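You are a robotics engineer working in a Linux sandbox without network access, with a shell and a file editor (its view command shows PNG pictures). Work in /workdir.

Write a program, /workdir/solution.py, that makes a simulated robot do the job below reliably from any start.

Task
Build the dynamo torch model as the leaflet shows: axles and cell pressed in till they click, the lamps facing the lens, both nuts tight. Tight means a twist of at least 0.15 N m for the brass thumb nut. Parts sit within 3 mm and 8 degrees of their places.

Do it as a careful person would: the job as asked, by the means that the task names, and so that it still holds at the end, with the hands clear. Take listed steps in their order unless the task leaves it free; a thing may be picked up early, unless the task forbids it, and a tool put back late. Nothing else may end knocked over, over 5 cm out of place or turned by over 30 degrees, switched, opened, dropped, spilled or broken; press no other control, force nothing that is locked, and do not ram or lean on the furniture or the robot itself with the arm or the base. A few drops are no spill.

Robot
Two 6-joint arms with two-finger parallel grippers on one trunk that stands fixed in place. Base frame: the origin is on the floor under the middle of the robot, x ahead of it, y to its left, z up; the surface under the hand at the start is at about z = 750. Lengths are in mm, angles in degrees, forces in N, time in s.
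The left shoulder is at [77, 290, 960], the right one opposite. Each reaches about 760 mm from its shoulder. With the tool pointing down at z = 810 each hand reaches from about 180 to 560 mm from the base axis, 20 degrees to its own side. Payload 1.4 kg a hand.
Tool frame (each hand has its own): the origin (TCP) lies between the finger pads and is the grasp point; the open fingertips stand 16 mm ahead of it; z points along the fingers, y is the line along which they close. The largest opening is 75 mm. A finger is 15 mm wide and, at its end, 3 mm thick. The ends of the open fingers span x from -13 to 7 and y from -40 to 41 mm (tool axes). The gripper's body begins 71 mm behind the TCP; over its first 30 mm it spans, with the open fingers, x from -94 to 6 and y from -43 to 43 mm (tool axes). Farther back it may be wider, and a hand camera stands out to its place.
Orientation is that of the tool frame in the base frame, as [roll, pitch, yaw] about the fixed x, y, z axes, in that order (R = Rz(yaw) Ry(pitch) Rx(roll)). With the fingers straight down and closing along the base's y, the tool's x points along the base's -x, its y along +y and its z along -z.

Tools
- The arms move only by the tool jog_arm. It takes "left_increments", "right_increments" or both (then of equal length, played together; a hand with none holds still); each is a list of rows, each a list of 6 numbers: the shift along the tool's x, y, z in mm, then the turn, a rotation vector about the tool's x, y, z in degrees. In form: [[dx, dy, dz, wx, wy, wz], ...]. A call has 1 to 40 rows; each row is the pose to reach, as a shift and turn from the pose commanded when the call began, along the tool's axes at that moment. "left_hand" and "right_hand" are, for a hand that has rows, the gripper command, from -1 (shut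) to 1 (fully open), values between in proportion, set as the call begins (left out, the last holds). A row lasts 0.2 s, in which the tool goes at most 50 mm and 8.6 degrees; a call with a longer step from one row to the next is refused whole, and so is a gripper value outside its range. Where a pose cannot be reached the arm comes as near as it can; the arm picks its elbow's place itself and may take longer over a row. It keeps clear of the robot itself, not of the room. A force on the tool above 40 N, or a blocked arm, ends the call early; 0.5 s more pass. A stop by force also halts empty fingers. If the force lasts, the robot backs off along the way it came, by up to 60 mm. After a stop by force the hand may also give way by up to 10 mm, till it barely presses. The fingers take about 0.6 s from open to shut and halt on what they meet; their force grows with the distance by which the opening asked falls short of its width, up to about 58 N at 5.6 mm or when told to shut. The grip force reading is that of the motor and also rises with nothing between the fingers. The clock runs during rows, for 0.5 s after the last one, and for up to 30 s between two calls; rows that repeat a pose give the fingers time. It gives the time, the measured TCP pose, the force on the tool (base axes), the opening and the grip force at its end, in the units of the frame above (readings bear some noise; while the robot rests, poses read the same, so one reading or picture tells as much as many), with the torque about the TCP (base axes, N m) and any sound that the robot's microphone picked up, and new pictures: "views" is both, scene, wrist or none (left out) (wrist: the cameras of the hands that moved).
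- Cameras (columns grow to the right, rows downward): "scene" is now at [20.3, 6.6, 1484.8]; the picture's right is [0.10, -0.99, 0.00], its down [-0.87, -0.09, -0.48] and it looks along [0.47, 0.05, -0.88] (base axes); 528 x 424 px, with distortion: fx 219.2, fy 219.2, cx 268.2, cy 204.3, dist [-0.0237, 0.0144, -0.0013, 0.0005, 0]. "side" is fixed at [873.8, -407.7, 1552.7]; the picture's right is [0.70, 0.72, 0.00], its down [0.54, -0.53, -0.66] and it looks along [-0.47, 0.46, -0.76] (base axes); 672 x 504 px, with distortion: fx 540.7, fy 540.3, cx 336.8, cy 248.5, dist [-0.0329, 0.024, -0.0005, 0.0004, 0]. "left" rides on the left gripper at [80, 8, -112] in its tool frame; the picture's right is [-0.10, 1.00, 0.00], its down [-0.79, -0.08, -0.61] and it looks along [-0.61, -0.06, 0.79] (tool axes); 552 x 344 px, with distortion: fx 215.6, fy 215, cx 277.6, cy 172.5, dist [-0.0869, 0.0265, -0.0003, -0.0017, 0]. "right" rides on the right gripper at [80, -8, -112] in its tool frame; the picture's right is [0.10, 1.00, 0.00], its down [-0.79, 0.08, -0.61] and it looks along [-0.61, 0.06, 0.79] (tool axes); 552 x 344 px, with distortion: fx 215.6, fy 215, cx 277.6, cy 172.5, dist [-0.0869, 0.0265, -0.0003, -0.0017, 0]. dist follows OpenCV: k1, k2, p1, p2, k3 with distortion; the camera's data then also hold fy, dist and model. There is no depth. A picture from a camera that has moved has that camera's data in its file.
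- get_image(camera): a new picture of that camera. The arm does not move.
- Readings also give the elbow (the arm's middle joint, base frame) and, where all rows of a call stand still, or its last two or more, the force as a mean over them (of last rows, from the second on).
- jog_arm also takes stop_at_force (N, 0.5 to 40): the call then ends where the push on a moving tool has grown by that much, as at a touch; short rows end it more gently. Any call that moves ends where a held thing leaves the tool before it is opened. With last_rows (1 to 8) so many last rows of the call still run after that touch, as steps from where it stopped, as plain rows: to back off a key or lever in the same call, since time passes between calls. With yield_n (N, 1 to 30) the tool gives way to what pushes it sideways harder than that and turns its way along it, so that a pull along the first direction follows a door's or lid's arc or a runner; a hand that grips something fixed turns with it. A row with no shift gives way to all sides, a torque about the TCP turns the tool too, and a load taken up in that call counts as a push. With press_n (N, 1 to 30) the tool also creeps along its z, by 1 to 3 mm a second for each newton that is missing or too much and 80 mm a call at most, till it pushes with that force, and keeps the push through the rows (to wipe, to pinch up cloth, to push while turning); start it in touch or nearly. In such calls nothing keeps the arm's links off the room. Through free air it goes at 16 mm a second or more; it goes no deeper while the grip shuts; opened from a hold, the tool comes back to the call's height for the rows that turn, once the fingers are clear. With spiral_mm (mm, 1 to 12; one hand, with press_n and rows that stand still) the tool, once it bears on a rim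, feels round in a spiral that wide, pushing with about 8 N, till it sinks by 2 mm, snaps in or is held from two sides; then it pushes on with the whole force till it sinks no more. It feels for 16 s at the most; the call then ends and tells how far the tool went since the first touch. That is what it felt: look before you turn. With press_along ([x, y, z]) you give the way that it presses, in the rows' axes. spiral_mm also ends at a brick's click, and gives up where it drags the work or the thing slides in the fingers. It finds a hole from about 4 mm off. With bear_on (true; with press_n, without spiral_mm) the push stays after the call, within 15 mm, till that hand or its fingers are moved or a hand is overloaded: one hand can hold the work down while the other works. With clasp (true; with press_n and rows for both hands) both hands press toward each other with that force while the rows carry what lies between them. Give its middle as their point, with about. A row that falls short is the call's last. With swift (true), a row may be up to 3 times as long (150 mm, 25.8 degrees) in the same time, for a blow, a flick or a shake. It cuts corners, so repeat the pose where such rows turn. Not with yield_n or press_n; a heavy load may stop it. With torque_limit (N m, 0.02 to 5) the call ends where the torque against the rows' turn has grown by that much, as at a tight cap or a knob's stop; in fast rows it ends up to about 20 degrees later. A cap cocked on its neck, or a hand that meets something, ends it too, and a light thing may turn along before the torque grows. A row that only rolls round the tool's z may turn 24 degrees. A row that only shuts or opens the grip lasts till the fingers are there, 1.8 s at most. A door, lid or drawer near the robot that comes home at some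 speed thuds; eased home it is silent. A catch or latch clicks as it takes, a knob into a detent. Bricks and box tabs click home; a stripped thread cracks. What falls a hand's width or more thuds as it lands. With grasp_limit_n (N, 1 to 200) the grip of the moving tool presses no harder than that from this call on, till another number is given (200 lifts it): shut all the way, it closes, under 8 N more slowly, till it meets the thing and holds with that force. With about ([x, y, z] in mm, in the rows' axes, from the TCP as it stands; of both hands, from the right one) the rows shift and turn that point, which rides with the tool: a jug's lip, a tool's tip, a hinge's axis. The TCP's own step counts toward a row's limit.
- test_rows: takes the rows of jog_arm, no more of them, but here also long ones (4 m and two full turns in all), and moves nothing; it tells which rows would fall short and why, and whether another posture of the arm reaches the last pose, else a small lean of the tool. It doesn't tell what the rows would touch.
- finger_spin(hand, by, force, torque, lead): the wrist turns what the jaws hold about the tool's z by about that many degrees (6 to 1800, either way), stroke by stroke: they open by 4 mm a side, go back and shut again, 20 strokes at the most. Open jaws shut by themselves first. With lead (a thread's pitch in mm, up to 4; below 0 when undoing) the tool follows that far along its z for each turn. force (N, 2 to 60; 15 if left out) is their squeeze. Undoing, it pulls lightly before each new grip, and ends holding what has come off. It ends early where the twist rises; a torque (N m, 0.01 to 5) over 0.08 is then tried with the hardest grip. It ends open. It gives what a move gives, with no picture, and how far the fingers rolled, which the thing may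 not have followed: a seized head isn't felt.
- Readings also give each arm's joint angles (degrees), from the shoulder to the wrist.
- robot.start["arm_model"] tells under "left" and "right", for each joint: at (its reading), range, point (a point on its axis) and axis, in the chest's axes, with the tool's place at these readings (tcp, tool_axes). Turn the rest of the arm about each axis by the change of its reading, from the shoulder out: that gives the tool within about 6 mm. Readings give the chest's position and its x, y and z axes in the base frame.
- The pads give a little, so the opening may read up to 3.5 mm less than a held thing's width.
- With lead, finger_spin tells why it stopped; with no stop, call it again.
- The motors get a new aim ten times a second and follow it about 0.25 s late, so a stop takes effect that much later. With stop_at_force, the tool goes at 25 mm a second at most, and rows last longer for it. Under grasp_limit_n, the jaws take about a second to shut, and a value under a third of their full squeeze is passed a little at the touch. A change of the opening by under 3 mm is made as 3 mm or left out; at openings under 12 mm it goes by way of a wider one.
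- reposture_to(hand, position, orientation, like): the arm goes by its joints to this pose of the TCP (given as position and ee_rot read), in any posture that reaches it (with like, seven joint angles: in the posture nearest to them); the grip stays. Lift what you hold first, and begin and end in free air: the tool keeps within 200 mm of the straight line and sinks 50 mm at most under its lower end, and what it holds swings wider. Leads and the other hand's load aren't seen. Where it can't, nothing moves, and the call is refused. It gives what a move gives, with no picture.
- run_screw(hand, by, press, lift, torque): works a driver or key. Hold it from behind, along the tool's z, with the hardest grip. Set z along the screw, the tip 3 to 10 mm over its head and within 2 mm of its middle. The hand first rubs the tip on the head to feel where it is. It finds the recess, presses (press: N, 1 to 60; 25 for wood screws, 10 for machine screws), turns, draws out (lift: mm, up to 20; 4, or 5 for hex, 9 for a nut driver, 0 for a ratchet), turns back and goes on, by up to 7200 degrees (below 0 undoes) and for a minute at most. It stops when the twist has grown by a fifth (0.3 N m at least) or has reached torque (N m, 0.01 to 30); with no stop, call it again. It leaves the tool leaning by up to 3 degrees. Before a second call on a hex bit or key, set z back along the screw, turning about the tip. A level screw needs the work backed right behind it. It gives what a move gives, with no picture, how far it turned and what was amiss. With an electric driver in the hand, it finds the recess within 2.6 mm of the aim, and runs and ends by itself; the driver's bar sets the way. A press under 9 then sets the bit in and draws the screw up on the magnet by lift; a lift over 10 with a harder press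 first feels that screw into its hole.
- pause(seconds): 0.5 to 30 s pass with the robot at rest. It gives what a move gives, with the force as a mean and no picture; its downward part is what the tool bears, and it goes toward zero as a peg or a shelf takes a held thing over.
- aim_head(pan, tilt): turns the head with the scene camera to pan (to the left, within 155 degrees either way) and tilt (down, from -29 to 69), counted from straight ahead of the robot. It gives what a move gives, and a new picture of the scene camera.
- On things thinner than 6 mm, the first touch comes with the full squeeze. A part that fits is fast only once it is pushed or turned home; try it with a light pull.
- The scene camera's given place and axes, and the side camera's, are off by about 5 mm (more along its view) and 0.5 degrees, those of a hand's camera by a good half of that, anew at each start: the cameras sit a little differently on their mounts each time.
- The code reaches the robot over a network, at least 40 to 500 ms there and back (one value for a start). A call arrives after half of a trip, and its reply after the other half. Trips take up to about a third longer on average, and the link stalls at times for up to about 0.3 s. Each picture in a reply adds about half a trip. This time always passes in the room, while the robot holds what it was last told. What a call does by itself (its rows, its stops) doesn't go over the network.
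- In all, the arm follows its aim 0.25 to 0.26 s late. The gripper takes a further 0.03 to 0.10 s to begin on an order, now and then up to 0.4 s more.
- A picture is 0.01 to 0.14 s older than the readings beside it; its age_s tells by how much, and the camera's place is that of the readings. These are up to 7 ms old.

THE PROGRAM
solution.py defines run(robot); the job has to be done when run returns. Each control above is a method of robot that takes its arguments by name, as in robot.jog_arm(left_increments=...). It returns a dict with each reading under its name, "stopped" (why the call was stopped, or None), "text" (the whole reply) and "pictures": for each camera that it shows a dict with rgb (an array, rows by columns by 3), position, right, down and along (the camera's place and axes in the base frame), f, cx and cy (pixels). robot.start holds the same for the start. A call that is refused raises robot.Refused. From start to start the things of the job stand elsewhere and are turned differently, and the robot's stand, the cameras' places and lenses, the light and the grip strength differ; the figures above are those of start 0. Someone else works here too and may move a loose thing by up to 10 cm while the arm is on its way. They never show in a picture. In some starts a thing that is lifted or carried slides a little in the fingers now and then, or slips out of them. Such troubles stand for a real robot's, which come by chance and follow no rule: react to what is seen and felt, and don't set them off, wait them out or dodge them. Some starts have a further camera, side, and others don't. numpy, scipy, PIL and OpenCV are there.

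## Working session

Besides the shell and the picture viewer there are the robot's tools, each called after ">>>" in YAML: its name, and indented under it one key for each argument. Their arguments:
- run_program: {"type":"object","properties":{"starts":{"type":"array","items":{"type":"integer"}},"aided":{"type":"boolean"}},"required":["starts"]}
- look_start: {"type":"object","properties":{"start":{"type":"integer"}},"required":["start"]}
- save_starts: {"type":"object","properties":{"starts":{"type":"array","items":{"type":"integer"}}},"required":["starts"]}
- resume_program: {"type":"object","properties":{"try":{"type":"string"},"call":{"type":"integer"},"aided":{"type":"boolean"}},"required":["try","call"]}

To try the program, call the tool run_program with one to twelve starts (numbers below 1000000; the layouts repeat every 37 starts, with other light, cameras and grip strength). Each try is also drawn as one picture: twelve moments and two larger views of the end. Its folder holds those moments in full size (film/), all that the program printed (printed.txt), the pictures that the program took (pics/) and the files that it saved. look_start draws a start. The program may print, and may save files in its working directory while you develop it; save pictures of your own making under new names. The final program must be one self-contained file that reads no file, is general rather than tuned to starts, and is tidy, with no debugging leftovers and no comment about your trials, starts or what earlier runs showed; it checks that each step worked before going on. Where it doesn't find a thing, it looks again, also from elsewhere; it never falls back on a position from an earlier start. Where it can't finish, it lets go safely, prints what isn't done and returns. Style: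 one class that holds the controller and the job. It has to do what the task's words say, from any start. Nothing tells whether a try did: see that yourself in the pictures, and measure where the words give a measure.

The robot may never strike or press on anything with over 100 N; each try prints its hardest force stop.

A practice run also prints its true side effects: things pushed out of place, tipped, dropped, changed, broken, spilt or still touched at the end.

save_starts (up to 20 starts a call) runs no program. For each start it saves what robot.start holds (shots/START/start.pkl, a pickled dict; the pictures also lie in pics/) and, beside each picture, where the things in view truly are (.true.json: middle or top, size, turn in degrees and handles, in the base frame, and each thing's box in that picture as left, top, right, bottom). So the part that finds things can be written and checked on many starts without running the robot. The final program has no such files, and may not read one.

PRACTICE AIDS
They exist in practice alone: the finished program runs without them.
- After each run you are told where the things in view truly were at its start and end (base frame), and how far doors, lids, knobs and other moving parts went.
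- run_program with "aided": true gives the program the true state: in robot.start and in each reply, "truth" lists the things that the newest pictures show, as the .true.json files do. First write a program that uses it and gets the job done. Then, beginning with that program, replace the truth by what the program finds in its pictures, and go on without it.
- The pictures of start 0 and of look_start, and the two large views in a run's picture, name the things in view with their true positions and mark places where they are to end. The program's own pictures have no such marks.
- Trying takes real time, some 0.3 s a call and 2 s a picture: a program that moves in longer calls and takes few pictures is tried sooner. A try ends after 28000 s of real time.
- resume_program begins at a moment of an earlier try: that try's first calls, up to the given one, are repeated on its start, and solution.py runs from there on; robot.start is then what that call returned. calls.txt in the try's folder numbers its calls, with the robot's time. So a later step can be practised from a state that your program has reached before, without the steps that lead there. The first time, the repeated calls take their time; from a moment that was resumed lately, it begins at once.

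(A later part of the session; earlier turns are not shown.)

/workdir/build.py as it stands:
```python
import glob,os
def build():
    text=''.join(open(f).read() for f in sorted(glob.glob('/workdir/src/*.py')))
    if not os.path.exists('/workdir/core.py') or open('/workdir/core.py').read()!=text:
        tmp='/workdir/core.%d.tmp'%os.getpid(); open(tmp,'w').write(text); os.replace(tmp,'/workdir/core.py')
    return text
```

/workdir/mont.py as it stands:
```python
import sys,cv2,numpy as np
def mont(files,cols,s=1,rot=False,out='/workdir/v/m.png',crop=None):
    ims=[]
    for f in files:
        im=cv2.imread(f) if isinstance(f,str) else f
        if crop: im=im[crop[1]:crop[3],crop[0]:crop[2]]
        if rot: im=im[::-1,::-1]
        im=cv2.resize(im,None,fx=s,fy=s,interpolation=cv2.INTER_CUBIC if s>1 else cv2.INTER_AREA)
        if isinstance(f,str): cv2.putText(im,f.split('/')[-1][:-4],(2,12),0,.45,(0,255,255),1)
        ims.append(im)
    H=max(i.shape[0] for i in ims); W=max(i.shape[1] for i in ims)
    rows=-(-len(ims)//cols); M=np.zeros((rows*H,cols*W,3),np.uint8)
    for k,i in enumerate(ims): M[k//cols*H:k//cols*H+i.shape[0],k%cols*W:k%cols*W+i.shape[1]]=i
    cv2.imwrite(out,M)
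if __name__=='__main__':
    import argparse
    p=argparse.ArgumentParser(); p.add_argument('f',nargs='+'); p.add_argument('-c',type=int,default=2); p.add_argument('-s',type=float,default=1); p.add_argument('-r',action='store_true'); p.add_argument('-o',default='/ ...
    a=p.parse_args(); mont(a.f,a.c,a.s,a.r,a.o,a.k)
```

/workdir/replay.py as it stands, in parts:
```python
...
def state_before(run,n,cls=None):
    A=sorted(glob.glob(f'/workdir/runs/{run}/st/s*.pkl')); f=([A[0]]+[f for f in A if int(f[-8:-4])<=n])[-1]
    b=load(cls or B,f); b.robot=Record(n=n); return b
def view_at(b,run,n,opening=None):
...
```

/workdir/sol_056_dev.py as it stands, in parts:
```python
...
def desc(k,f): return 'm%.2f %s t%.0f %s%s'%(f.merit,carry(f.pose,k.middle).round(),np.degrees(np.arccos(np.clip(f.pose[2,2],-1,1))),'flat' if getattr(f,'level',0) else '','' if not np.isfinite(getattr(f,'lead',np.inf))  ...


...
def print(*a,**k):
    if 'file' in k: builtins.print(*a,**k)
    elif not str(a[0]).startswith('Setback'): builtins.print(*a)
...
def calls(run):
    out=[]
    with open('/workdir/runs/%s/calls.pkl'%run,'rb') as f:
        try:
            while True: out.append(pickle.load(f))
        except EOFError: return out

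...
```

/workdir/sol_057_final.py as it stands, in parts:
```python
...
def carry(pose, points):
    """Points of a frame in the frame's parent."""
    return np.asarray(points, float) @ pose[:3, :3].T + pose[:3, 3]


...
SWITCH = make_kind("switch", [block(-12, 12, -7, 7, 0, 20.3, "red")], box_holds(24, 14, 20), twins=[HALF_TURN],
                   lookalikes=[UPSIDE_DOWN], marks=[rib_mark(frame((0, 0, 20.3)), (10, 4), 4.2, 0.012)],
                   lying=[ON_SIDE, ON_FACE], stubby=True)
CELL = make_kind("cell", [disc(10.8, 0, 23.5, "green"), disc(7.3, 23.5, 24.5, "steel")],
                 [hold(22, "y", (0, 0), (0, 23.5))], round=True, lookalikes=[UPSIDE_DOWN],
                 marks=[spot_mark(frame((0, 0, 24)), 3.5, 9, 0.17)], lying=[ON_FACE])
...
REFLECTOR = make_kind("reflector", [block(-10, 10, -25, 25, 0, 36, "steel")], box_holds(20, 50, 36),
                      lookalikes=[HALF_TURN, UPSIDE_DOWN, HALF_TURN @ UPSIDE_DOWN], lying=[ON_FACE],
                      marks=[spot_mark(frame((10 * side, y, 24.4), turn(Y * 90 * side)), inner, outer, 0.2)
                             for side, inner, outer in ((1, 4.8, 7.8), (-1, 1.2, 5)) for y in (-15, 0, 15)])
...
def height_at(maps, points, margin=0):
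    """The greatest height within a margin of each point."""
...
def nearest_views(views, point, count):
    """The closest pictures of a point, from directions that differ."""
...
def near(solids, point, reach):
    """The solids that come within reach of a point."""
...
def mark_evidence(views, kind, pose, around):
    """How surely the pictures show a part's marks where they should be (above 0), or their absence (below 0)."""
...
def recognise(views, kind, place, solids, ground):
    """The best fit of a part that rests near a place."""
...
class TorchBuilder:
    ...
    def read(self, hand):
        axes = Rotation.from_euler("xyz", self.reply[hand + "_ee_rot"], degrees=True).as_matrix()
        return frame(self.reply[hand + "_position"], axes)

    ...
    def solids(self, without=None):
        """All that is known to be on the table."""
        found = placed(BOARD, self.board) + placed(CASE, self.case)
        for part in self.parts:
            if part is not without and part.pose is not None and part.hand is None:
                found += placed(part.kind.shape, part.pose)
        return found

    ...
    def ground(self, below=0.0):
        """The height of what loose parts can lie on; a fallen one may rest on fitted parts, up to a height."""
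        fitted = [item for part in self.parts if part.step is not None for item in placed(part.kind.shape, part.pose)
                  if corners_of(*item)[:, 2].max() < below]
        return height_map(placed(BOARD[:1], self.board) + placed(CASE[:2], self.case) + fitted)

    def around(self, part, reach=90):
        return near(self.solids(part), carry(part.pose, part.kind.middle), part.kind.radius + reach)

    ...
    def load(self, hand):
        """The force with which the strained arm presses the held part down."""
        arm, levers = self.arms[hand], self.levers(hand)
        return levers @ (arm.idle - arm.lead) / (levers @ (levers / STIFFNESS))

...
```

```bash
cd /workdir && grep -n "marks\|Mark\|def make_kind\|^REFLECTOR\|^AXLE\|^SLEEVE\|^STAND\|^OVERHANG\|^SEARCH_ORDER" -A1 src/d_models.py | head -120; cat replay.py; ls runs/*/st/v*.pkl | wc -l; ls runs/056_start148 runs/056_start148/st | head -30
```

```text
58:STAND = block(-200, 166, -435, 435, 805, 866, "black", spacing=50)
59:OVERHANG = 12.0
60-COLUMNS = [disc(radius, 866, 1500, "black", at=(x, y)) for radius, x, y in ((78, 60, -300), (95, 0, 0), (78, 60, 300))]
--
95:def make_kind(name, shape, holds, round=False, twins=(), lookalikes=(), marks=(), lying=(), colour=None, bore=0.0,
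96-              clarity=0.75, body=None, stubby=False):
--
100:    only its marks tell apart, and lying those that bring it to its other ways of resting. clarity is the share of
101-    its edges that good pictures show. body is its solid core, where teeth make it look wider. A stubby part has
--
110:    return Record(name=name, shape=shape, holds=holds, round=round, points=points, middle=middle, marks=marks,
111-                  height=points[:, 2].max(), radius=length(points - middle).max(), twins=about_middle(twins),
--
152:AXLE = wheel("axle", 4, 54, "steel", shape=[disc(3.6, 0, 54, "steel")], clarity=0.62)
153:AXLE_END = [disc(3.6, 38, 54, "steel")]
154-COIL = wheel("coil", 22, 11, "copper", 4.1, [disc(22, 0, 1.6, "grey"), disc(20, 1.6, 9.4, "copper"),
--
159:SLEEVE = wheel("sleeve", 7.9, 48, "black", 3.3)
160-LEVER = make_kind("lever", lever_shape(), [hold(14, "y", (14, 66), (0, 10), LEVER_HANDLE),
--
166:                   lookalikes=[UPSIDE_DOWN], marks=[rib_mark(frame((0, 0, 20.3)), (10, 4), 4.2, 0.012)],
167-                   lying=[ON_SIDE, ON_FACE], stubby=True)
--
170:                 marks=[spot_mark(frame((0, 0, 24)), 3.5, 9, 0.17)], lying=[ON_FACE])
171-LAMP_BOARD = make_kind("lamp board", [block(-4.9, 4.9, -25, 25, 0, 11.7, "black"),
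--
175:REFLECTOR = make_kind("reflector", [block(-10, 10, -25, 25, 0, 36, "steel")], box_holds(20, 50, 36),
176-                      lookalikes=[HALF_TURN, UPSIDE_DOWN, HALF_TURN @ UPSIDE_DOWN], lying=[ON_FACE],
177:                      marks=[spot_mark(frame((10 * side, y, 24.4), turn(Y * 90 * side)), inner, outer, 0.2)
178-                             for side, inner, outer in ((1, 4.8, 7.8), (-1, 1.2, 5)) for y in (-15, 0, 15)])
--
196:AXLE_TOP, STUD_TOP, COVER_TOP, THREAD = FLOOR + 46, FLOOR + 64.5, FLOOR + 53, 5.0
197-LEAFLET = [*((AXLE, hole, FLOOR - 8, 8, True) for hole in (HOLE_A, HOLE_B, HOLE_LEVER)),
--
209:SEARCH_ORDER = [COVER, LEVER, GEAR, COIL, SWITCH, CELL, LAMP_BOARD, NUT, LENS, BLACK_PINION, SLEEVE, WHITE_PINION,
210-                FLYWHEEL, REFLECTOR, AXLE]
import os; os.environ['OPENBLAS_NUM_THREADS']='1'
exec(open('/workdir/devjob.py').read())
import json
from mont import mont
def LOG(*a): builtins.print(*a,flush=True)
def state_before(run,n,cls=None):
    A=sorted(glob.glob(f'/workdir/runs/{run}/st/s*.pkl')); f=([A[0]]+[f for f in A if int(f[-8:-4])<=n])[-1]
    b=load(cls or B,f); b.robot=Record(n=n); return b
def view_at(b,run,n,opening=None):
    calls=[int(l.split()[0]) for l in open(f'/workdir/runs/{run}/calls.txt') if 'get_image' in l]
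    F=sorted([f for f in glob.glob(f'/workdir/runs/{run}/pics/*.json') if f.endswith(('left.json','right.json')) and not os.path.basename(f).startswith('000')],key=lambda f:int(os.path.basename(f).split('_')[0]))
    f=F[calls.index(n)]; hand=f.split('_')[-1][:-5]; d=json.load(open(f)); d['rgb']=cv2.imread(f[:-5]+'.png')[...,::-1]
    read=make_view(d).pose@inverse(b.arms[hand].mount)
    b.reply={**b.reply,hand+'_position':read[:3,3],hand+'_ee_rot':Rotation.from_matrix(read[:3,:3]).as_euler('xyz',degrees=True)}
    if opening is not None: b.reply[hand+'_gripper_width']=opening
    b.robot.get_image=lambda camera:{'pictures':{hand:d}}
    return hand,b.look(hand)
163
runs/056_start148:
calls.pkl
calls.txt
dbg
film
film.png
log.txt
pics
printed.txt
solution.py
st

runs/056_start148/st:
s0163.pkl
s0205.pkl
s0224.pkl
s0233.pkl
s0255.pkl
s0269.pkl
s0293.pkl
s0303.pkl
s0335.pkl
s0345.pkl
s0390.pkl
s0399.pkl
s0429.pkl
s0441.pkl
s0481.pkl
s0494.pkl
s0521.pkl
```

```bash
cd /workdir && sed -n 150,260p devrun.py; sed -n '/^class /,$p' devrun.py | head -120
```

```text
class _P(pickle.Pickler):
    def persistent_id(s,o):
        if isinstance(o,Record) and 'lookalikes' in vars(o): return o.name
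class _U(pickle.Unpickler):
    def persistent_load(s,n): return KINDS[n]
def dump(b,name,**extra):
    d={k:v for k,v in vars(b).items() if k not in('robot','maps','sky','reply','log','note','send','views')}
    d['reply']={k:v for k,v in b.reply.items() if k!='pictures'}; d['fmt']=2
    d.update(extra)
    with open(name,'wb') as f: _P(f).dump(d)
def load(cls,name,robot=None):
    d=_U(open(name,'rb')).load(); b=cls.__new__(cls); vars(b).update(d); b.robot=robot
    if robot is not None: b.reply=robot.start
    if d.get('fmt')!=2:
        b.steps=[make_step(*e) for e in LEAFLET]
        base=dict(certain=True,last=None,way=None,width=0.,checked=True,level=True,failures=0)
        b.parts=[Record(**{**base,**p,'kind':KINDS[p['kind']],'step':None if p['step'] is None else b.steps[p['step']]}) for p in d['parts']]
        b.arms={h:Record(**{**a,'part':None if a['part'] is None else b.parts[a['part']]}) for h,a in d['arms'].items()}
        b.clicked,b.case_lost,b.setbacks,b.dice=False,False,0,np.random.default_rng(0)
        for a in b.arms.values(): vars(a).setdefault('strain',np.zeros(6))
        for p in b.parts:
            if p.step is not None: p.step.part=p; p.step.done=True
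    else:
        for s,e in zip(b.steps,LEAFLET):
            for k,v in vars(make_step(*e)).items():
                if k not in('part','done'): setattr(s,k,v)
    for a in b.arms.values(): vars(a).setdefault('lead',np.zeros(6)); vars(a).setdefault('idle',np.zeros(6))
    for p in b.parts: vars(p).setdefault('certain',True); vars(p).setdefault('inspected',False); vars(p).setdefault('stations',[])
    if 'views' in d: b.views=[fat(v) for v in d['views']]
    b.map_room(); return b
def LOG(*a):
    with open('log.txt','a') as f: print(*a,file=f)
def desc(k,f): return 'm%.2f %s t%.0f %s%s'%(f.merit,carry(f.pose,k.middle).round(),np.degrees(np.arccos(np.clip(f.pose[2,2],-1,1))),'flat' if getattr(f,'level',0) else '','' if not np.isfinite(getattr(f,'lead',np.inf)) else ' lead %.1f'%f.lead)
```

```bash
cd /workdir && cat devjob.py; sed -n 90,195p src/d_models.py
```

```text
exec(open('/workdir/devrun.py').read())
exec(open('/workdir/dev.py').read().split('from mont import mont')[1].split('def save')[0])
import builtins,resource
CAP=115
NAMES={'lever':'toothed lever','coil':'copper coil','white pinion':'short white pinion','flywheel':'model flywheel','sleeve':'spacer sleeve','switch':'red switch block','reflector':'model reflector','lens':'model lens','cover':'clear cover','axle':'steel axle'}
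def print(*a,**k):
    if 'file' in k: builtins.print(*a,**k)
    elif not str(a[0]).startswith('Setback'): builtins.print(*a)
class Counting:
    def __init__(s,robot,n=0): s.r=robot; s.n=n; s.start=robot.start; s.Refused=robot.Refused; s.truth={}; s.until=time.time()+60*CAP
    def __getattr__(s,k):
        def call(**a):
            if time.time()>s.until: raise KeyboardInterrupt('wall cap')
            try: out=getattr(s.r,k)(**a)
            except s.Refused as e: LOG('   #%d REFUSED'%s.n,k,str(e)[:200]); raise
            s.n+=1
            with open('calls.pkl','ab') as f: pickle.dump((s.n,k,a,{x:y for x,y in out.items() if x not in('pictures','arm_model')}),f)
            for t in out.get('truth',[]): s.truth[t['name']]=(s.n,t)
            if out.get('stopped') or 'heard' in out['text'] or 'reach' in out['text']:
                LOG('   #%d %s t%.0f'%(s.n,k,out['t']),{x:y for x,y in a.items() if 'incr' not in x and x!='press_along'},'|',' / '.join(l for l in out['text'].split('\n') if not l.startswith(('left_','right_','chest','head','t:')) and 'joints allow' not in l)[:260])
            return out
        return call
class B(TorchBuilder):
    last_landing=None
    def shot(s,name,view,items,p,r=70):
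        try: rr=max(8,int(r*215/length(view.pose[:3,3]-p))); im=draw(view,items,120/rr,around_pt(view,p,rr))
        except Exception: return
        cv2.putText(im,'%d %s'%(s.robot.n,name),(2,12),0,.45,(0,0,255)); os.makedirs('dbg',exist_ok=True); cv2.imwrite('dbg/%04d_%s.jpg'%(s.robot.n,name.replace(' ','_')),im)
    def save(s,**x): os.makedirs('st',exist_ok=True); dump(s,'st/s%04d.pkl'%s.robot.n,**x)
    def take_stock(s,views):
        s.save(views=[slim(Record(**{**vars(v),'solids':[]})) for v in views]); os.rename('st/s%04d.pkl'%s.robot.n,'st/v%04d.pkl'%s.robot.n)
        super().take_stock(views); LOG('#%d STOCK missing'%s.robot.n,[p.kind.name for p in s.missing()])
    def fit_part(s,step):
        s.save(); LOG(time.strftime('%H:%M'),'#%d t%.0f cpu%.0f STEP %d %s try %d'%(s.robot.n,s.reply['t'],time.process_time(),[x is step for x in s.steps].index(True),step.kind.name,s.setbacks))
        super().fit_part(step)
    def insert(s,way,step): s.save(); super().insert(way,step)
    def plan(s,step): s.t0=time.process_time(); return super().plan(step)
    def true_of(s,kind,p):
        T=[t for t in s.reply.get('truth',[]) if NAMES.get(kind.name,kind.name) in t['name']]
        return [(t['centre'],t.get('tilt',0)) for t in T if length(np.array(t['centre'])-p)<60]
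    def note(s,what,**f):
        f=Record(**f); n='#%d'%s.robot.n
        if what=='found': (not f.fits or f.fits[0].merit<SURE) and LOG('found',f.kind.name,[round(float(x.merit),2) for x in f.fits],f.fits and desc(f.kind,f.fits[0]))
        elif what=='holder': f.fit.merit<.7 and LOG('holder',f.kind.name,'%.2f'%f.fit.merit)
        elif what=='inspected':
            LOG('  ',n,'inspected',f.kind.name,desc(f.kind,f.fit))
            for k,v in enumerate(f.views[:3]): s.shot('insp%d '%k+f.kind.name,v,[(f.kind.shape,f.fit.pose,f.around)],carry(f.fit.pose,f.kind.middle),f.kind.radius+12)
        elif what=='plan':
            w=f.way; g=grips_of(w.part.kind); G=g.poses[w.index]
            LOG(n,'PLAN',w.part.kind.name,w.hand,'SEAT' if w.seats else 'RELAY%d (direct %.1f)'%(len(f.rests),f.direct),'merit %.1f w%.0f'%(w.merit,g.widths[w.index]),'pitch %.0f -> %.0f'%(angle_between((w.start@G)[:3,2],-Z),angle_between((w.end@G)[:3,2],-Z)),'tcp',G[:3,3].round(),'from',w.start[:3,3].round(),'to',w.end[:3,3].round(),'cpu %.1f'%(time.process_time()-s.t0))
        elif what=='hung': f.hung.merit>f.fit.merit-.25 and LOG('    hung %.2f seated %.2f'%(f.hung.merit,f.fit.merit))
        elif what=='engaged': LOG('    ENGAGED',f.count)
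        elif what=='lean':
            top=carry(f.fit.pose,54*Z); T=[t for t in s.reply.get('truth',[]) if 'axle' in t['name'] and length(np.array(t['centre'][:2])-top[:2])<25]
            LOG('  ',n,'lean %.2f'%f.fit.share,(top-carry(s.case@f.axle.step.seat,54*Z))[:2],'tilt %.1f'%angle_between(f.fit.pose[:3,2],Z),[t.get('tilt',0) for t in T])
            for k,v in enumerate(f.views): s.shot('lean%d'%k,v,[(AXLE.shape,f.fit.pose,f.around)],top-15*Z,25)
        elif what=='slid' or what=='clicked': LOG('   ',what,f.offset.round(1),s.reply[f.hand+'_wrist_force'],'load %.1f'%s.load(f.hand))
        elif what=='straight': LOG('    straight',f.miss.round(1))
        elif what=='landed': s.last_landing=(s.reply[f.hand+'_wrist_force'][2],round(float(s.load(f.hand)),1),s.robot.n)
        elif what=='peck': LOG('    peck aim',f.aim[[0,1,5]].round(1),'at',f.offset[[0,1,2,5]].round(1),s.last_landing)
        elif what=='sight' or what=='verify':
            m=carry(f.fit.pose,f.part.kind.middle)
            LOG('  ',n,what,'m%.2f'%f.fit.merit,gap(f.fit.pose,f.part.pose).round(1),s.true_of(f.part.kind,m)); s.shot(what+' '+f.part.kind.name,f.view,[(f.part.kind.shape,f.fit.pose,f.around)],m,f.part.kind.radius+15)
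        elif what=='closed': LOG('  ',n,'closed',s.opening(f.way.hand),s.reply[f.way.hand+'_grasp_force'])
        elif what=='grip': LOG('  ',n,'grip %.2f n%.0f'%(f.fit.share,f.fit.count),gap(inverse(f.pinch)@f.fit.pose,np.eye(4)).round(1),'slid %.2f'%f.slid.share,gap(inverse(f.pinch)@f.slid.pose,np.eye(4)).round(1) if f.slid.share>f.fit.share+.08 else ''); s.shot('grip',f.view,[(f.shape,f.fit.pose,s.solids())],f.fit.pose[:3,3],55)
        elif what=='case':
            if f.fit.share<.6 or length(f.change)>2:
                LOG('  ',n,'case %.2f'%f.fit.share,f.change.round(1)); s.shot('case',f.view,[(f.shape,f.fit.pose,[])],carry(f.fit.pose,FLOOR*Z),170)
        elif what=='pressed': LOG('  ',n,'pressed',f.miss.round(1),s.last_landing)
        elif what=='twists': LOG('  ',n,'twists',np.round(f.twists[2:],2))
        elif what=='setback': LOG(n,'SETBACK',f.trouble)
        elif what=='settle': f.count>=6 and LOG('    settle',f.count,f.miss.round(1))
def guarded(b,action):
    try: action()
    except (Exception,KeyboardInterrupt): LOG(traceback.format_exc()); builtins.print(traceback.format_exc()[-200:])
    LOG('END #%d t%.0f cpu%.0f rss%.0f'%(b.robot.n,b.reply['t'],time.process_time(),resource.getrusage(0).ru_maxrss/1000))
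def whole(robot):
    b=B(Counting(robot)); guarded(b,b.build)
def resume(robot,path):
    return load(B,'/workdir/runs/'+path,Counting(robot,int(path[-8:-4])))
def go_on(b,last=99):
    def rest():
        for k,step in enumerate(b.steps):
            if k<=last and not step.done and not b.persist(b.fit_part,step): break
        b.save(); b.persist(b.clear_hands); builtins.print('undone',[k for k,s in enumerate(b.steps) if not s.done])
    guarded(b,rest)

NEEDS={3:[1],4:[0],5:[2],6:[3],7:[4],8:[6],16:[14,15],17:[16],18:[16]}
def tolerant(b,tries=6,skip=()):
    def attempt(action,*a):
        for b.setbacks in range(tries):
            try:
                if b.setbacks: b.draw_back()
                action(*a); return True
            except (Setback,b.robot.Refused) as e: LOG('#%d SETBACK'%b.robot.n,e)
            except Exception: LOG('#%d SETBACK BUG'%b.robot.n,traceback.format_exc()); return False
    def job():
        if b.case is not None or attempt(b.prepare):
            for k,step in enumerate(b.steps):
                if k in skip or step.done or not all(b.steps[j].done for j in NEEDS.get(k,())): continue
                if not attempt(b.fit_part,step):
                    LOG('#%d GAVE UP'%b.robot.n,k,step.kind.name); b.save(); attempt(b.draw_back); attempt(b.clear_hands)
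        attempt(b.clear_hands); b.save()
    guarded(b,job); builtins.print('undone',[k for k,s in enumerate(b.steps) if not s.done])
START=int(os.getcwd().split('start')[-1]) if '_start' in os.getcwd() else None
def warm(robot,run='044',cls=None):
    """the state after the stock of an earlier run of this start, at time 0"""
    f=sorted(glob.glob('/workdir/runs/%s_start%d/st/s*.pkl'%(run,START)))[0]
    b=load(cls or B,f,Counting(robot)); b.setbacks=0
    for hand,arm in b.arms.items(): arm.lead=arm.idle=np.zeros(6)
    for hand,arm in b.arms.items(): b.follow(hand,np.linspace(b.angles(hand),backward(arm.chain,b.park_pose(hand)),40))
    return b

def calls(run):
    out=[]
    with open('/workdir/runs/%s/calls.pkl'%run,'rb') as f:
        try:
            while True: out.append(pickle.load(f))
        except EOFError: return out
        for z in np.linspace(solid.low[2], solid.high[2], 2 + int((solid.high[2] - solid.low[2]) / (2 * spacing))):
            points.append(carry(solid.pose, np.c_[rim, np.full(len(rim), z)]))
    return np.vstack(points)


def make_kind(name, shape, holds, round=False, twins=(), lookalikes=(), marks=(), lying=(), colour=None, bore=0.0,
              clarity=0.75, body=None, stubby=False):
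    """A kind of part.

    holds are the places where it can be pinched. twins are the turns that leave it the same, lookalikes those that
    only its marks tell apart, and lying those that bring it to its other ways of resting. clarity is the share of
    its edges that good pictures show. body is its solid core, where teeth make it look wider. A stubby part has
    much the same edges however it lies.
    """
    points = surface_points(body or shape, 4 if len(shape[0].rim) < 150 else 8)
    middle = (points.min(0) + points.max(0)) / 2

    def about_middle(turns):
        return [frame(middle - axes @ middle, axes) for axes in (np.eye(3), *turns)]

    return Record(name=name, shape=shape, holds=holds, round=round, points=points, middle=middle, marks=marks,
                  height=points[:, 2].max(), radius=length(points - middle).max(), twins=about_middle(twins),
                  lookalikes=about_middle(lookalikes), attitudes=[np.eye(3), *lying], colour=colour or shape[0].colour,
                  rests=[axes @ other for axes in (np.eye(3), *lying) if np.abs(axes).max(0).min() > 0.99
                         for other in (np.eye(3), *lookalikes)],
                  bore=bore, clarity=clarity, toothed=bool(body), stubby=stubby, grips=None)


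def spot_mark(pose, inner, outer, contrast):
    """A round spot on the face whose normal is the pose's z: a ring within it differs from a ring round it."""
    rings = np.vstack([arc(radius, 0, 330, 12) for radius in (inner, outer)])
    return Record(points=carry(pose, np.c_[rings, np.zeros(24)]), weights=np.repeat([1, -1], 12) / 12,
                  normal=pose[:3, 2], contrast=contrast)


def rib_mark(pose, halves, period, contrast):
    """Ribs that run along y on the face whose normal is the pose's z."""
    x, y = (values.ravel() for values in np.meshgrid(*(np.linspace(-half, half, 4 * half + 1) for half in halves)))
    wave = np.exp(2j * np.pi * x / period) * np.cos(0.5 * np.pi * x / halves[0])
    return Record(points=carry(pose, np.c_[x, y, 0 * x]), weights=2 * (wave - wave.mean()) / np.abs(wave).sum(),
                  normal=pose[:3, 2], contrast=contrast)


def hold(width, axis, across, heights, pose=None, merit=0.0):
    """Two faces that lie a width apart along x or y: their extent the other way, and upward."""
    return Record(width=width, across=across, heights=heights, merit=merit,
                  pose=(np.eye(4) if pose is None else pose) @ flat(0, 0, 0, 90 * (axis == "x")))


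def wheel(name, radius, height, colour, bore=0.0, shape=None, clarity=0.75, teeth=0.0):
    return make_kind(name, shape or [disc(radius + teeth, 0, height, colour, bore)],
                     [hold(2 * radius, "y", (0, 0), (0, height))], round=True, twins=[UPSIDE_DOWN],
                     lying=[ON_FACE] * (radius < 20), colour=colour, bore=bore, clarity=clarity,
                     body=[disc(radius, 0, height, colour)] if teeth else None)


def box_holds(length_x, length_y, height, merit_y=0.0):
    across_x, across_y = (-length_x / 2, length_x / 2), (-length_y / 2, length_y / 2)
    return [hold(length_x, "x", across_y, (0, height)), hold(length_y, "y", across_x, (0, height), merit=merit_y),
            hold(height, "y", across_x, across_y, frame(Z * height / 2, ON_SIDE), merit_y - 1)]


AXLE = wheel("axle", 4, 54, "steel", shape=[disc(3.6, 0, 54, "steel")], clarity=0.62)
AXLE_END = [disc(3.6, 38, 54, "steel")]
COIL = wheel("coil", 22, 11, "copper", 4.1, [disc(22, 0, 1.6, "grey"), disc(20, 1.6, 9.4, "copper"),
                                             disc(22, 9.4, 11, "grey", 4.1), disc(18.2, -0.05, 11.05, "copper", 8.8)])
BLACK_PINION = wheel("black pinion", 11.4, 24, "black", 4.3, clarity=0.62, teeth=1.5)
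WHITE_PINION = wheel("white pinion", 11.2, 14, "ivory", 4.3, clarity=0.58, teeth=1.5)
FLYWHEEL = wheel("flywheel", 26.8, 12, "steel", 4.1)
SLEEVE = wheel("sleeve", 7.9, 48, "black", 3.3)
LEVER = make_kind("lever", lever_shape(), [hold(14, "y", (14, 66), (0, 10), LEVER_HANDLE),
                                           hold(14, "y", (86, 118), (0, 10), LEVER_HANDLE)],
                  lying=[UPSIDE_DOWN], bore=4.1)
GEAR = make_kind("yellow gear", [disc(43.2, 0, 8.3, "yellow"), disc(11.1, 8.3, 19, "yellow", 4.1)],
                 [hold(22, "y", (0, 0), (8.3, 19))], round=True, bore=4.1, clarity=0.5)
SWITCH = make_kind("switch", [block(-12, 12, -7, 7, 0, 20.3, "red")], box_holds(24, 14, 20), twins=[HALF_TURN],
                   lookalikes=[UPSIDE_DOWN], marks=[rib_mark(frame((0, 0, 20.3)), (10, 4), 4.2, 0.012)],
                   lying=[ON_SIDE, ON_FACE], stubby=True)
CELL = make_kind("cell", [disc(10.8, 0, 23.5, "green"), disc(7.3, 23.5, 24.5, "steel")],
                 [hold(22, "y", (0, 0), (0, 23.5))], round=True, lookalikes=[UPSIDE_DOWN],
                 marks=[spot_mark(frame((0, 0, 24)), 3.5, 9, 0.17)], lying=[ON_FACE])
LAMP_BOARD = make_kind("lamp board", [block(-4.9, 4.9, -25, 25, 0, 11.7, "black"),
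                                      block(-1.5, 1.5, -25, 25, 11.7, 40, "green"),
                                      *(stub(3.9, 1.5, 11, "white", y, 24.7) for y in (-15, 0, 15))],
                       [hold(50, "y", (-1.5, 1.5), (0, 40))], lying=[ON_FACE, ON_FACE.T], colour="green", clarity=0.6)
REFLECTOR = make_kind("reflector", [block(-10, 10, -25, 25, 0, 36, "steel")], box_holds(20, 50, 36),
                      lookalikes=[HALF_TURN, UPSIDE_DOWN, HALF_TURN @ UPSIDE_DOWN], lying=[ON_FACE],
                      marks=[spot_mark(frame((10 * side, y, 24.4), turn(Y * 90 * side)), inner, outer, 0.2)
                             for side, inner, outer in ((1, 4.8, 7.8), (-1, 1.2, 5)) for y in (-15, 0, 15)])
LENS = make_kind("lens", [block(-2.5, 2.5, -25, 25, 0, 40, "amber")], box_holds(5, 50, 40, -1.5),
                 twins=[HALF_TURN, UPSIDE_DOWN, HALF_TURN @ UPSIDE_DOWN], lying=[ON_FACE], clarity=0.62)
COVER = make_kind("cover", [prism(oblong(-110, 110, -27, 27, 12), 0, 5, "glass",
                                  [circle(3.5, -95.5), circle(3.5, 95.5)])],
                  [hold(54, "y", (-60, 60), (0, 5))], twins=[HALF_TURN, UPSIDE_DOWN, HALF_TURN @ UPSIDE_DOWN],
                  clarity=0.62)
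NUT = make_kind("nut", [disc(12, 6, 15, "brass", 3), disc(5.5, 0, 6, "brass", 3)], [hold(24, "y", (0, 0), (6, 15))],
                round=True, lying=[turn(Y * 42), ON_FACE, UPSIDE_DOWN], bore=3.0, clarity=0.68, stubby=True)


def make_step(kind, place, z, travel, click=False):
    """One part's place in the case's frame; it is guided over the last millimetres of its travel down to it."""
    span = 0 if kind.round or kind is LEVER else np.abs(kind.points[:, :2]).max()
    return Record(kind=kind, seat=frame((*place, z)), travel=travel, click=click, span=span, part=None, done=False,
                  rocks=z + travel == AXLE_TOP)
```

```bash
cd /workdir && cat > t140.py <<'E'
exec(open('/workdir/replay.py').read())
out={k.name:[] for k in (REFLECTOR,SWITCH,CELL)}
for run in sorted(glob.glob('runs/05[0468]_start*')):
    V=sorted(glob.glob(run+'/st/v*.pkl')); S=sorted(glob.glob(run+'/st/s*.pkl'))
    if not V or not S: continue
    v=load(B,V[0]); b=load(B,S[0])
    for p in b.parts:
        if p.kind.marks and p.pose is not None:
            m=carry(p.pose,p.kind.middle); views=nearest_views(v.views,m,3); around=b.around(p)
            e=max(mark_evidence(views,p.kind,p.pose@o,around) for o in p.kind.lookalikes)
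            out[p.kind.name].append(round(float(e),1))
for k,x in out.items(): print(k,sorted(x))
E
time python t140.py
```

```text
reflector [-0.8, -0.8, -0.7, -0.5, 0.0, 0.0, 0.0, 0.0, 0.1, 0.4, 0.6, 0.7, 0.8, 0.9, 0.9, 1.1, 1.1, 1.1, 1.2, 1.2, 1.3, 1.3, 1.5, 1.9, 1.9, 2.0, 2.0, 2.1, 2.6, 2.8, 3.5, 4.1, 4.2, 4.5, 5.0, 5.2, 6.0, 6.1, 7.4]
switch [-0.2, 0.0, 0.0, 0.0, 0.0, 0.0, 0.0, 0.0, 0.0, 0.9, 1.2, 1.2, 1.3, 1.3, 1.6, 1.8, 1.9, 2.0, 2.1, 2.1, 2.3, 2.3, 2.4, 2.4, 2.5, 2.5, 2.6, 2.6, 2.7, 2.7, 2.7, 2.7, 2.8, 2.8, 2.8, 2.8, 2.9, 2.9, 3.0]
cell [0.0, 0.0, 0.0, 0.0, 0.0, 0.0, 0.0, 0.0, 0.0, 0.0, 0.0, 0.1, 0.1, 0.2, 0.4, 1.0, 1.1, 1.6, 1.6, 1.7, 1.8, 1.9, 2.0, 2.1, 2.2, 2.3, 2.3, 2.3, 2.4, 2.5, 2.5, 2.5, 2.5, 2.6, 2.6, 2.7, 2.8, 2.8, 2.9, 2.9]
real	0m7.543s
user	0m2.849s
sys	0m1.399s
```

```bash
cd /workdir && cat > t141.py <<'E'
exec(open('/workdir/replay.py').read())
import re
for run in sorted(glob.glob('runs/05[0468]_start*')):
    name=run[5:]
    if not os.path.exists(run+'/log.txt') or not glob.glob(run+'/st/s*.pkl'): continue
    imgs=[int(l.split()[0]) for l in open(run+'/calls.txt') if 'get_image' in l]
    for l in open(run+'/log.txt'):
        m=re.search(r'#(\d+) inspected reflector m([\d.]+) \[(.*?)\](.*)',l)
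        if not m: continue
        n=int(m[1]); p=np.array(m[3].split(),float); b=state_before(name,n)
        try: views=[view_at(b,name,k,75)[1] for k in [k for k in imgs if k<=n][-3:]]
        except Exception as e: print(name,n,'ERR',e); continue
        for v in views: v.solids=[]
        part=[q for q in b.parts if q.kind is REFLECTOR][0]
        around=near(b.solids(part),p,120); g=b.ground(p[2])
        f=recognise(views,REFLECTOR,np.r_[p[:2],height_at(g,p)],around,g)
        print(name,n,'log',m[2],p,m[4],'| now',desc(REFLECTOR,f),'ev %.1f'%mark_evidence(views,REFLECTOR,f.pose,around),flush=True)
E
time python t141.py
```

```text
050_start100 147 log 0.95 [ 197. -308.  762.]  t90 flat lead 9.2 | now m0.84 [ 198. -309.  761.] t90 flat lead 3.7 ev 4.3
050_start100 650 log 0.73 [ 197. -309.  762.]  t90 flat lead 4.0 | now m0.68 [ 198. -303.  762.] t86  lead 2.5 ev -0.3
050_start100 659 log 0.91 [ 196. -308.  761.]  t90 flat lead 6.5 | now m0.59 [ 205. -307.  760.] t96  lead 0.7 ev -3.8
050_start100 668 log 1.08 [ 197. -308.  762.]  t90 flat lead 10.6 | now m0.83 [ 196. -308.  761.] t90 flat lead 9.3 ev 5.3
050_start100 677 log 0.59 [ 197. -310.  761.]  t90 flat lead 5.4 | now m0.78 [ 197. -308.  762.] t90 flat lead 4.4 ev 6.4
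050_start100 686 log 0.96 [ 197. -308.  763.]  t90 flat lead 12.0 | now m0.51 [ 199. -301.  761.] t90 flat lead 7.3 ev 0.3
050_start100 695 log 0.94 [ 197. -309.  762.]  t90 flat lead 7.4 | now m0.86 [ 197. -308.  762.] t90 flat lead 8.6 ev 6.0
050_start100 704 log 0.92 [ 197. -308.  762.]  t90 flat lead 12.9 | now m0.68 [ 196. -309.  761.] t90 flat lead 11.5 ev 7.6
050_start100 713 log 0.86 [ 197. -308.  761.]  t90 flat lead 8.1 | now m0.43 [ 194. -308.  760.] t90 flat lead 0.4 ev 0.8
050_start100 722 log 0.97 [ 197. -308.  762.]  t90 flat lead 11.0 | now m0.84 [ 196. -308.  762.] t90 flat lead 9.0 ev 7.9
050_start101 161 log 1.11 [ 264. -243.  780.]  t0 flat lead 9.5 | now m0.74 [ 264. -242.  778.] t0 flat lead 2.8 ev 3.4
050_start102 950 log 0.41 [ 409. -122.  797.]  t90 flat lead 1.4 | now m0.83 [ 410. -124.  797.] t90 flat lead 0.6 ev -2.4
050_start102 1024 log 1.09 [ 365. -291.  788.]  t0  lead 9.5 | now m0.47 [ 372. -285.  778.] t0 flat lead 1.7 ev 0.9
050_start104 165 log 0.82 [ 193. -167.  779.]  t0 flat lead 3.9 | now m0.49 [ 195. -168.  778.] t0 flat lead 0.0 ev -3.2
050_start107 847 log 0.72 [271. -79. 779.]  t0 flat lead 10.8 | now m0.71 [270. -79. 780.] t0 flat lead 9.5 ev 5.0
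050_start108 700 log 1.16 [ 272. -323.  770.]  t90 flat lead 10.7 | now m1.06 [ 272. -326.  770.] t90 flat lead 10.7 ev 9.0
050_start89 793 log 0.94 [220. 108. 778.]  t0 flat lead 5.3 | now m0.96 [219. 108. 779.] t0 flat lead 5.1 ev 2.8
050_start92 657 log 1.24 [ 245. -290.  781.]  t1  lead 10.4 | now m0.71 [ 247. -289.  780.] t0 flat lead 5.5 ev 3.4
050_start94 729 log 1.02 [329.   7. 771.]  t90 flat lead 16.5 | now m0.69 [329.   8. 770.] t90 flat lead 15.4 ev 6.5
050_start94 762 log 0.74 [385. 360. 779.]  t0 flat lead 16.2 | now m0.66 [385. 360. 778.] t0 flat lead 15.1 ev 6.7
050_start99 156 log 0.82 [ 249. -266.  761.]  t90 flat lead 17.7 | now m0.69 [ 247. -266.  762.] t90 flat lead 18.0 ev 9.0
050_start99 702 log 0.62 [236. -51. 771.]  t90 flat lead 13.4 | now m0.58 [235. -52. 771.] t90 flat lead 12.7 ev 5.5
050_start99 729 log 1.00 [216. -52. 779.]  t0 flat lead 12.2 | now m0.92 [215. -52. 780.] t0 flat lead 13.9 ev 8.4
054_start111 670 log 0.31 [ 277. -337.  760.]  t90 flat lead 0.4 | now m0.27 [ 296. -354.  768.] t0 flat lead 1.3 ev -2.3
054_start111 683 log 1.05 [ 307. -367.  762.]  t90 flat lead 12.7 | now m0.71 [ 308. -366.  761.] t90 flat lead 12.4 ev 8.8
054_start111 709 log 1.04 [ 324. -222.  771.]  t90 flat lead 7.4 | now m1.02 [ 325. -222.  770.] t90 flat lead 7.3 ev 9.0
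054_start111 738 log 0.76 [ 366. -212.  779.]  t0 flat lead 8.1 | now m0.97 [ 367. -211.  777.] t0 flat lead 7.4 ev 8.5
054_start119 157 log 0.91 [ 364. -238.  778.]  t0 flat lead 8.1 | now m1.07 [ 364. -239.  779.] t0 flat lead 8.7 ev 9.0
054_start121 898 log 1.04 [492. 446. 770.]  t90 flat lead 18.0 | now m1.00 [492. 445. 770.] t90 flat lead 18.0 ev 9.0
054_start121 958 log 1.04 [365. 393. 778.]  t0 flat lead 6.2 | now m1.02 [365. 394. 778.] t0 flat lead 6.3 ev -1.0
054_start124 136 log 0.35 [ 447. -168.  778.]  t0 flat lead 1.4 | now m0.92 [ 459. -181.  777.] t0 flat lead 5.6 ev 5.8
054_start124 142 log 0.29 [ 408. -139.  778.]  t0 flat lead 0.3 | now m0.38 [ 392. -139.  778.] t0 flat lead 1.5 ev -0.7
054_start124 148 log 0.29 [ 412. -327.  760.]  t90 flat lead 0.4 | now m0.29 [ 414. -348.  768.] t0 flat lead 1.5 ev -1.2
054_start128 146 log 0.79 [ 356. -311.  760.]  t90 flat lead 12.5 | now m0.73 [ 358. -313.  760.] t90 flat lead 8.9 ev 6.9
054_start128 919 log 1.17 [ 265. -229.  771.]  t90 flat lead 9.5 | now m1.06 [ 265. -231.  771.] t90 flat lead 10.2 ev 9.0
054_start128 953 log 1.07 [281. 421. 771.]  t90 flat lead 11.1 | now m1.00 [281. 421. 771.] t90 flat lead 11.1 ev 9.0
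054_start128 981 log 1.01 [358. 401. 779.]  t0 flat lead 7.4 | now m1.10 [358. 401. 779.] t0 flat lead 7.6 ev 9.0
054_start134 739 log 0.70 [ 489. -239.  774.]  t18  lead 6.9 | now m0.59 [ 487. -239.  774.] t18  lead 5.7 ev -0.7
054_start134 778 log 0.81 [355. -27. 778.]  t0 flat lead 6.1 | now m0.76 [353. -26. 779.] t0 flat lead 2.3 ev 6.7
054_start147 674 log 1.02 [ 239. -243.  768.]  t0 flat lead 5.2 | now m0.74 [ 238. -242.  770.] t3  lead 5.4 ev 5.5
056_start148 834 log 0.92 [327. 138. 771.]  t90 flat lead 8.6 | now m0.86 [327. 139. 771.] t90 flat lead 7.5 ev 9.0
056_start148 867 log 0.93 [318. 178. 770.]  t90 flat lead 10.1 | now m0.73 [317. 178. 771.] t90 flat lead 9.7 ev 9.0
056_start148 900 log 0.98 [407. 440. 778.]  t0 flat lead 7.3 | now m0.83 [406. 440. 778.] t0 flat lead 8.1 ev 7.2
056_start152 151 log 0.84 [ 454. -255.  777.]  t0 flat lead 8.1 | now m0.48 [ 454. -268.  769.] t90 flat lead 0.0 ev -3.0
056_start154 877 log 1.03 [ 338. -229.  780.]  t0 flat lead 10.0 | now m0.81 [ 336. -228.  780.] t0 flat lead 9.9 ev 8.0
056_start157 164 log 0.96 [ 340. -350.  775.]  t14  lead 8.0 | now m0.70 [ 340. -350.  776.] t15  lead 3.4 ev -2.1
056_start157 867 log 0.80 [ 341. -350.  775.]  t15  lead 9.4 | now m0.68 [ 341. -352.  774.] t15  lead 6.3 ev 1.3
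056_start157 895 log 1.16 [ 264. -234.  778.]  t0 flat lead 15.1 | now m0.99 [ 266. -234.  777.] t0 flat lead 8.8 ev 5.3
056_start164 159 log 0.76 [ 458. -166.  778.]  t0 flat lead 5.8 | now m1.00 [ 459. -166.  778.] t0 flat lead 6.3 ev 8.6
056_start164 1294 log 0.74 [ 458. -166.  779.]  t0 flat lead 1.8 | now m0.79 [ 458. -166.  778.] t0 flat lead 1.8 ev 5.0
056_start165 156 log 0.76 [ 372. -304.  761.]  t90 flat lead 9.6 | now m0.45 [ 372. -305.  760.] t90 flat lead 6.9 ev 8.0
056_start165 720 log 0.79 [ 308. -231.  770.]  t90 flat lead 10.7 | now m0.78 [ 311. -232.  769.] t90 flat lead 8.0 ev 6.9
056_start165 754 log 1.09 [360. 450. 778.]  t0 flat lead 12.3 | now m0.97 [360. 450. 778.] t0 flat lead 10.1 ev 7.2
056_start167 144 log 0.72 [ 255. -364.  762.]  t90 flat lead 17.2 | now m0.58 [ 252. -363.  761.] t90 flat lead 17.3 ev 8.5
056_start167 624 log 0.77 [288.  19. 779.]  t0 flat lead 5.7 | now m0.74 [287.  19. 779.] t0 flat lead 5.8 ev 3.5
056_start172 152 log 0.82 [ 434. -277.  778.]  t0 flat lead 8.6 | now m0.66 [ 432. -278.  778.] t0 flat lead 7.8 ev 4.3
056_start177 187 log 0.91 [ 401. -152.  778.]  t0 flat lead 4.5 | now m0.87 [ 402. -152.  777.] t0 flat lead 5.4 ev 5.8
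056_start179 167 log 0.95 [ 470. -350.  776.]  t14  lead 9.7 | now m0.82 [ 471. -350.  775.] t14  lead 3.8 ev 3.7
056_start179 709 log 0.96 [ 470. -351.  777.]  t14  lead 6.9 | now m0.81 [ 472. -350.  776.] t14  lead 3.5 ev 3.0
056_start179 741 log 0.88 [ 361. -171.  779.]  t0 flat lead 10.5 | now m0.76 [ 362. -170.  778.] t0 flat lead 10.4 ev 6.2
058_start205 149 log 0.65 [ 541. -274.  760.]  t90 flat lead 16.0 | now m0.67 [ 540. -272.  759.] t90 flat lead 16.0 ev 7.0
058_start207 147 log 0.76 [ 375. -242.  777.]  t0 flat lead 7.8 | now m0.37 [ 376. -246.  778.] t0 flat lead 3.5 ev -1.2
real	0m36.340s
user	0m35.813s
sys	0m0.168s
```

```bash
cd /workdir && grep -l "pop" runs/*/log.txt; grep -h "heard" runs/0[345]*/log.txt | sed 's/.*heard/heard/' | sort | uniq -c | sort -rn | head; f=$(grep -l "pop" runs/*/log.txt | tail -1); grep -n -B14 -A22 "pop" $f | cut -c1-170 | head -70; grep -h " lean " runs/05[0468]*/log.txt | python -c "
import sys,re,numpy as np
L=[np.hypot(*map(float,re.search(r'\[(.*?)\]',l)[1].split())) for l in sys.stdin]
print(len(L),np.histogram(L,[0,2,3,4,5,6,7,8,9,10,30])[0])"
```

```text
runs/054_start128/log.txt
    255 heard: snap
      7 heard: snap / stopped in row 5 (right hand): it sank and bears again, or is held from two sides; the commanded pose is now the measured one
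      2 heard: snap / stopped in row 5 (left hand): it sank and bears again, or is held from two sides; the commanded pose is now the measured one
      1 heard: thud / stopped in row 32 (left hand): the held thing left the tool; the commanded pose is now the measured one
      1 heard: thud / stopped in row 15 (left hand): the held thing left the tool; the commanded pose is now the measured one
      1 heard: snap / stops so far: 1, the hardest at 40 N
      1 heard: pop
31-    ENGAGED 1
32-    clicked [-5.9 -2.3 -9.7 -0.6  1.9 -0.1] [-2.5, -0.7, 27.3] load 26.2
33-    peck aim [-0.   0.1  0. ] at [-1.3 -0.5 -1.7 -0.1] (4.8, 3.5, 225)
34-    ENGAGED 2
35-    clicked [-6.2 -2.6 -8.9 -1.   1.7  0.2] [-2.0, 0.8, 25.8] load 25.6
36-    peck aim [0.4 0.3 0. ] at [ 2.2 -0.7 -2.5 -0.3] (6.8, 5.2, 242)
37-    ENGAGED 3
38-    clicked [ -5.9  -1.3 -10.5  -0.6   1.7   0. ] [0.3, -0.2, 27.8] load 27.3
39-   #250 jog_arm t486 {} | heard: snap
40-#251 SETBACK the right arm fell short
41-#253 SETBACK the right arm fell short
42-#255 SETBACK the right arm fell short
43-22:00 #257 t497 cpu87 STEP 1 axle try 3
44-#257 PLAN axle right RELAY1 (direct -3.3) merit 6.7 w8 pitch 22 -> 23 tcp [-4.  0. 10.] from [ 532. -170.  814.] to [286. 151. 814.] cpu 5.6
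45:   #258 jog_arm t510 {} | heard: pop
46-   #259 grip 0.77 n14 [-1.3  0.5 -0.   0.1  0.1  0.1] slid 0.90 [-1.3  0.5 -1.3  0.1 -1.5  0.1]
47-#265 SETBACK the axle could not be set down
48-22:01 #267 t520 cpu94 STEP 1 axle try 4
49-#267 PLAN axle right RELAY1 (direct -5.3) merit 7.6 w8 pitch 22 -> 23 tcp [-4.  0. 10.] from [ 532. -170.  814.] to [296.  51. 814.] cpu 4.5
50-   #269 grip 0.80 n14 [-0.1 -0.1  0.  -0.   0.  -0. ] slid 0.94 [-0.9 -0.1 -0.1  0.  -2.   0. ]
51-#273 SETBACK the axle could not be set down
52-22:01 #275 t535 cpu98 STEP 1 axle try 5
53-#275 PLAN axle right RELAY1 (direct -11.3) merit 7.7 w8 pitch 22 -> 23 tcp [-4.  0. 10.] from [ 532. -170.  814.] to [266. -69. 814.] cpu 4.5
54-   #277 grip 0.80 n14 [0.1 0.  0.  0.  0.  0. ] slid 0.92 [-0.7  0.  -0.1  0.  -1.9  0. ]
55-#281 SETBACK the axle could not be set down
56-22:02 #283 t553 cpu103 STEP 1 axle try 6
57-#283 PLAN axle right RELAY1 (direct -13.9) merit 6.9 w8 pitch 22 -> 23 tcp [-4.  0. 10.] from [ 532. -170.  814.] to [266. -49. 814.] cpu 5.5
58-   #285 grip 0.81 n14 [-0.  -0.1  0.  -0.   0.  -0. ] slid 0.91 [ 0.1 -0.1  0.5 -0.   1.2 -0. ]
59-#289 SETBACK the axle could not be set down
60-22:02 #291 t570 cpu109 STEP 1 axle try 7
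61-#291 PLAN axle right RELAY1 (direct -16.8) merit 7.5 w8 pitch 22 -> 23 tcp [-4.  0. 10.] from [ 532. -170.  814.] to [296.  31. 814.] cpu 5.5
62-   #293 grip 0.78 n13 [ 0.1  0.   0.   0.  -0.   0. ] slid 0.89 [0.5 0.  0.5 0.  2.  0. ]
63-#297 SETBACK the axle could not be set down
64-22:02 #299 t587 cpu115 STEP 1 axle try 8
65-#299 PLAN axle right RELAY1 (direct -18.8) merit 7.4 w8 pitch 22 -> 23 tcp [-4.  0. 10.] from [ 532. -170.  814.] to [266.  51. 814.] cpu 5.3
66-   #301 grip 0.77 n13 [-0.1 -0.   0.  -0.   0.  -0. ] slid 0.93 [-1.  -0.  -0.2  0.  -2.5  0. ]
67-#305 SETBACK the axle could not be set down
268 [234  20   7   6   0   1   0   0   0   0]
```

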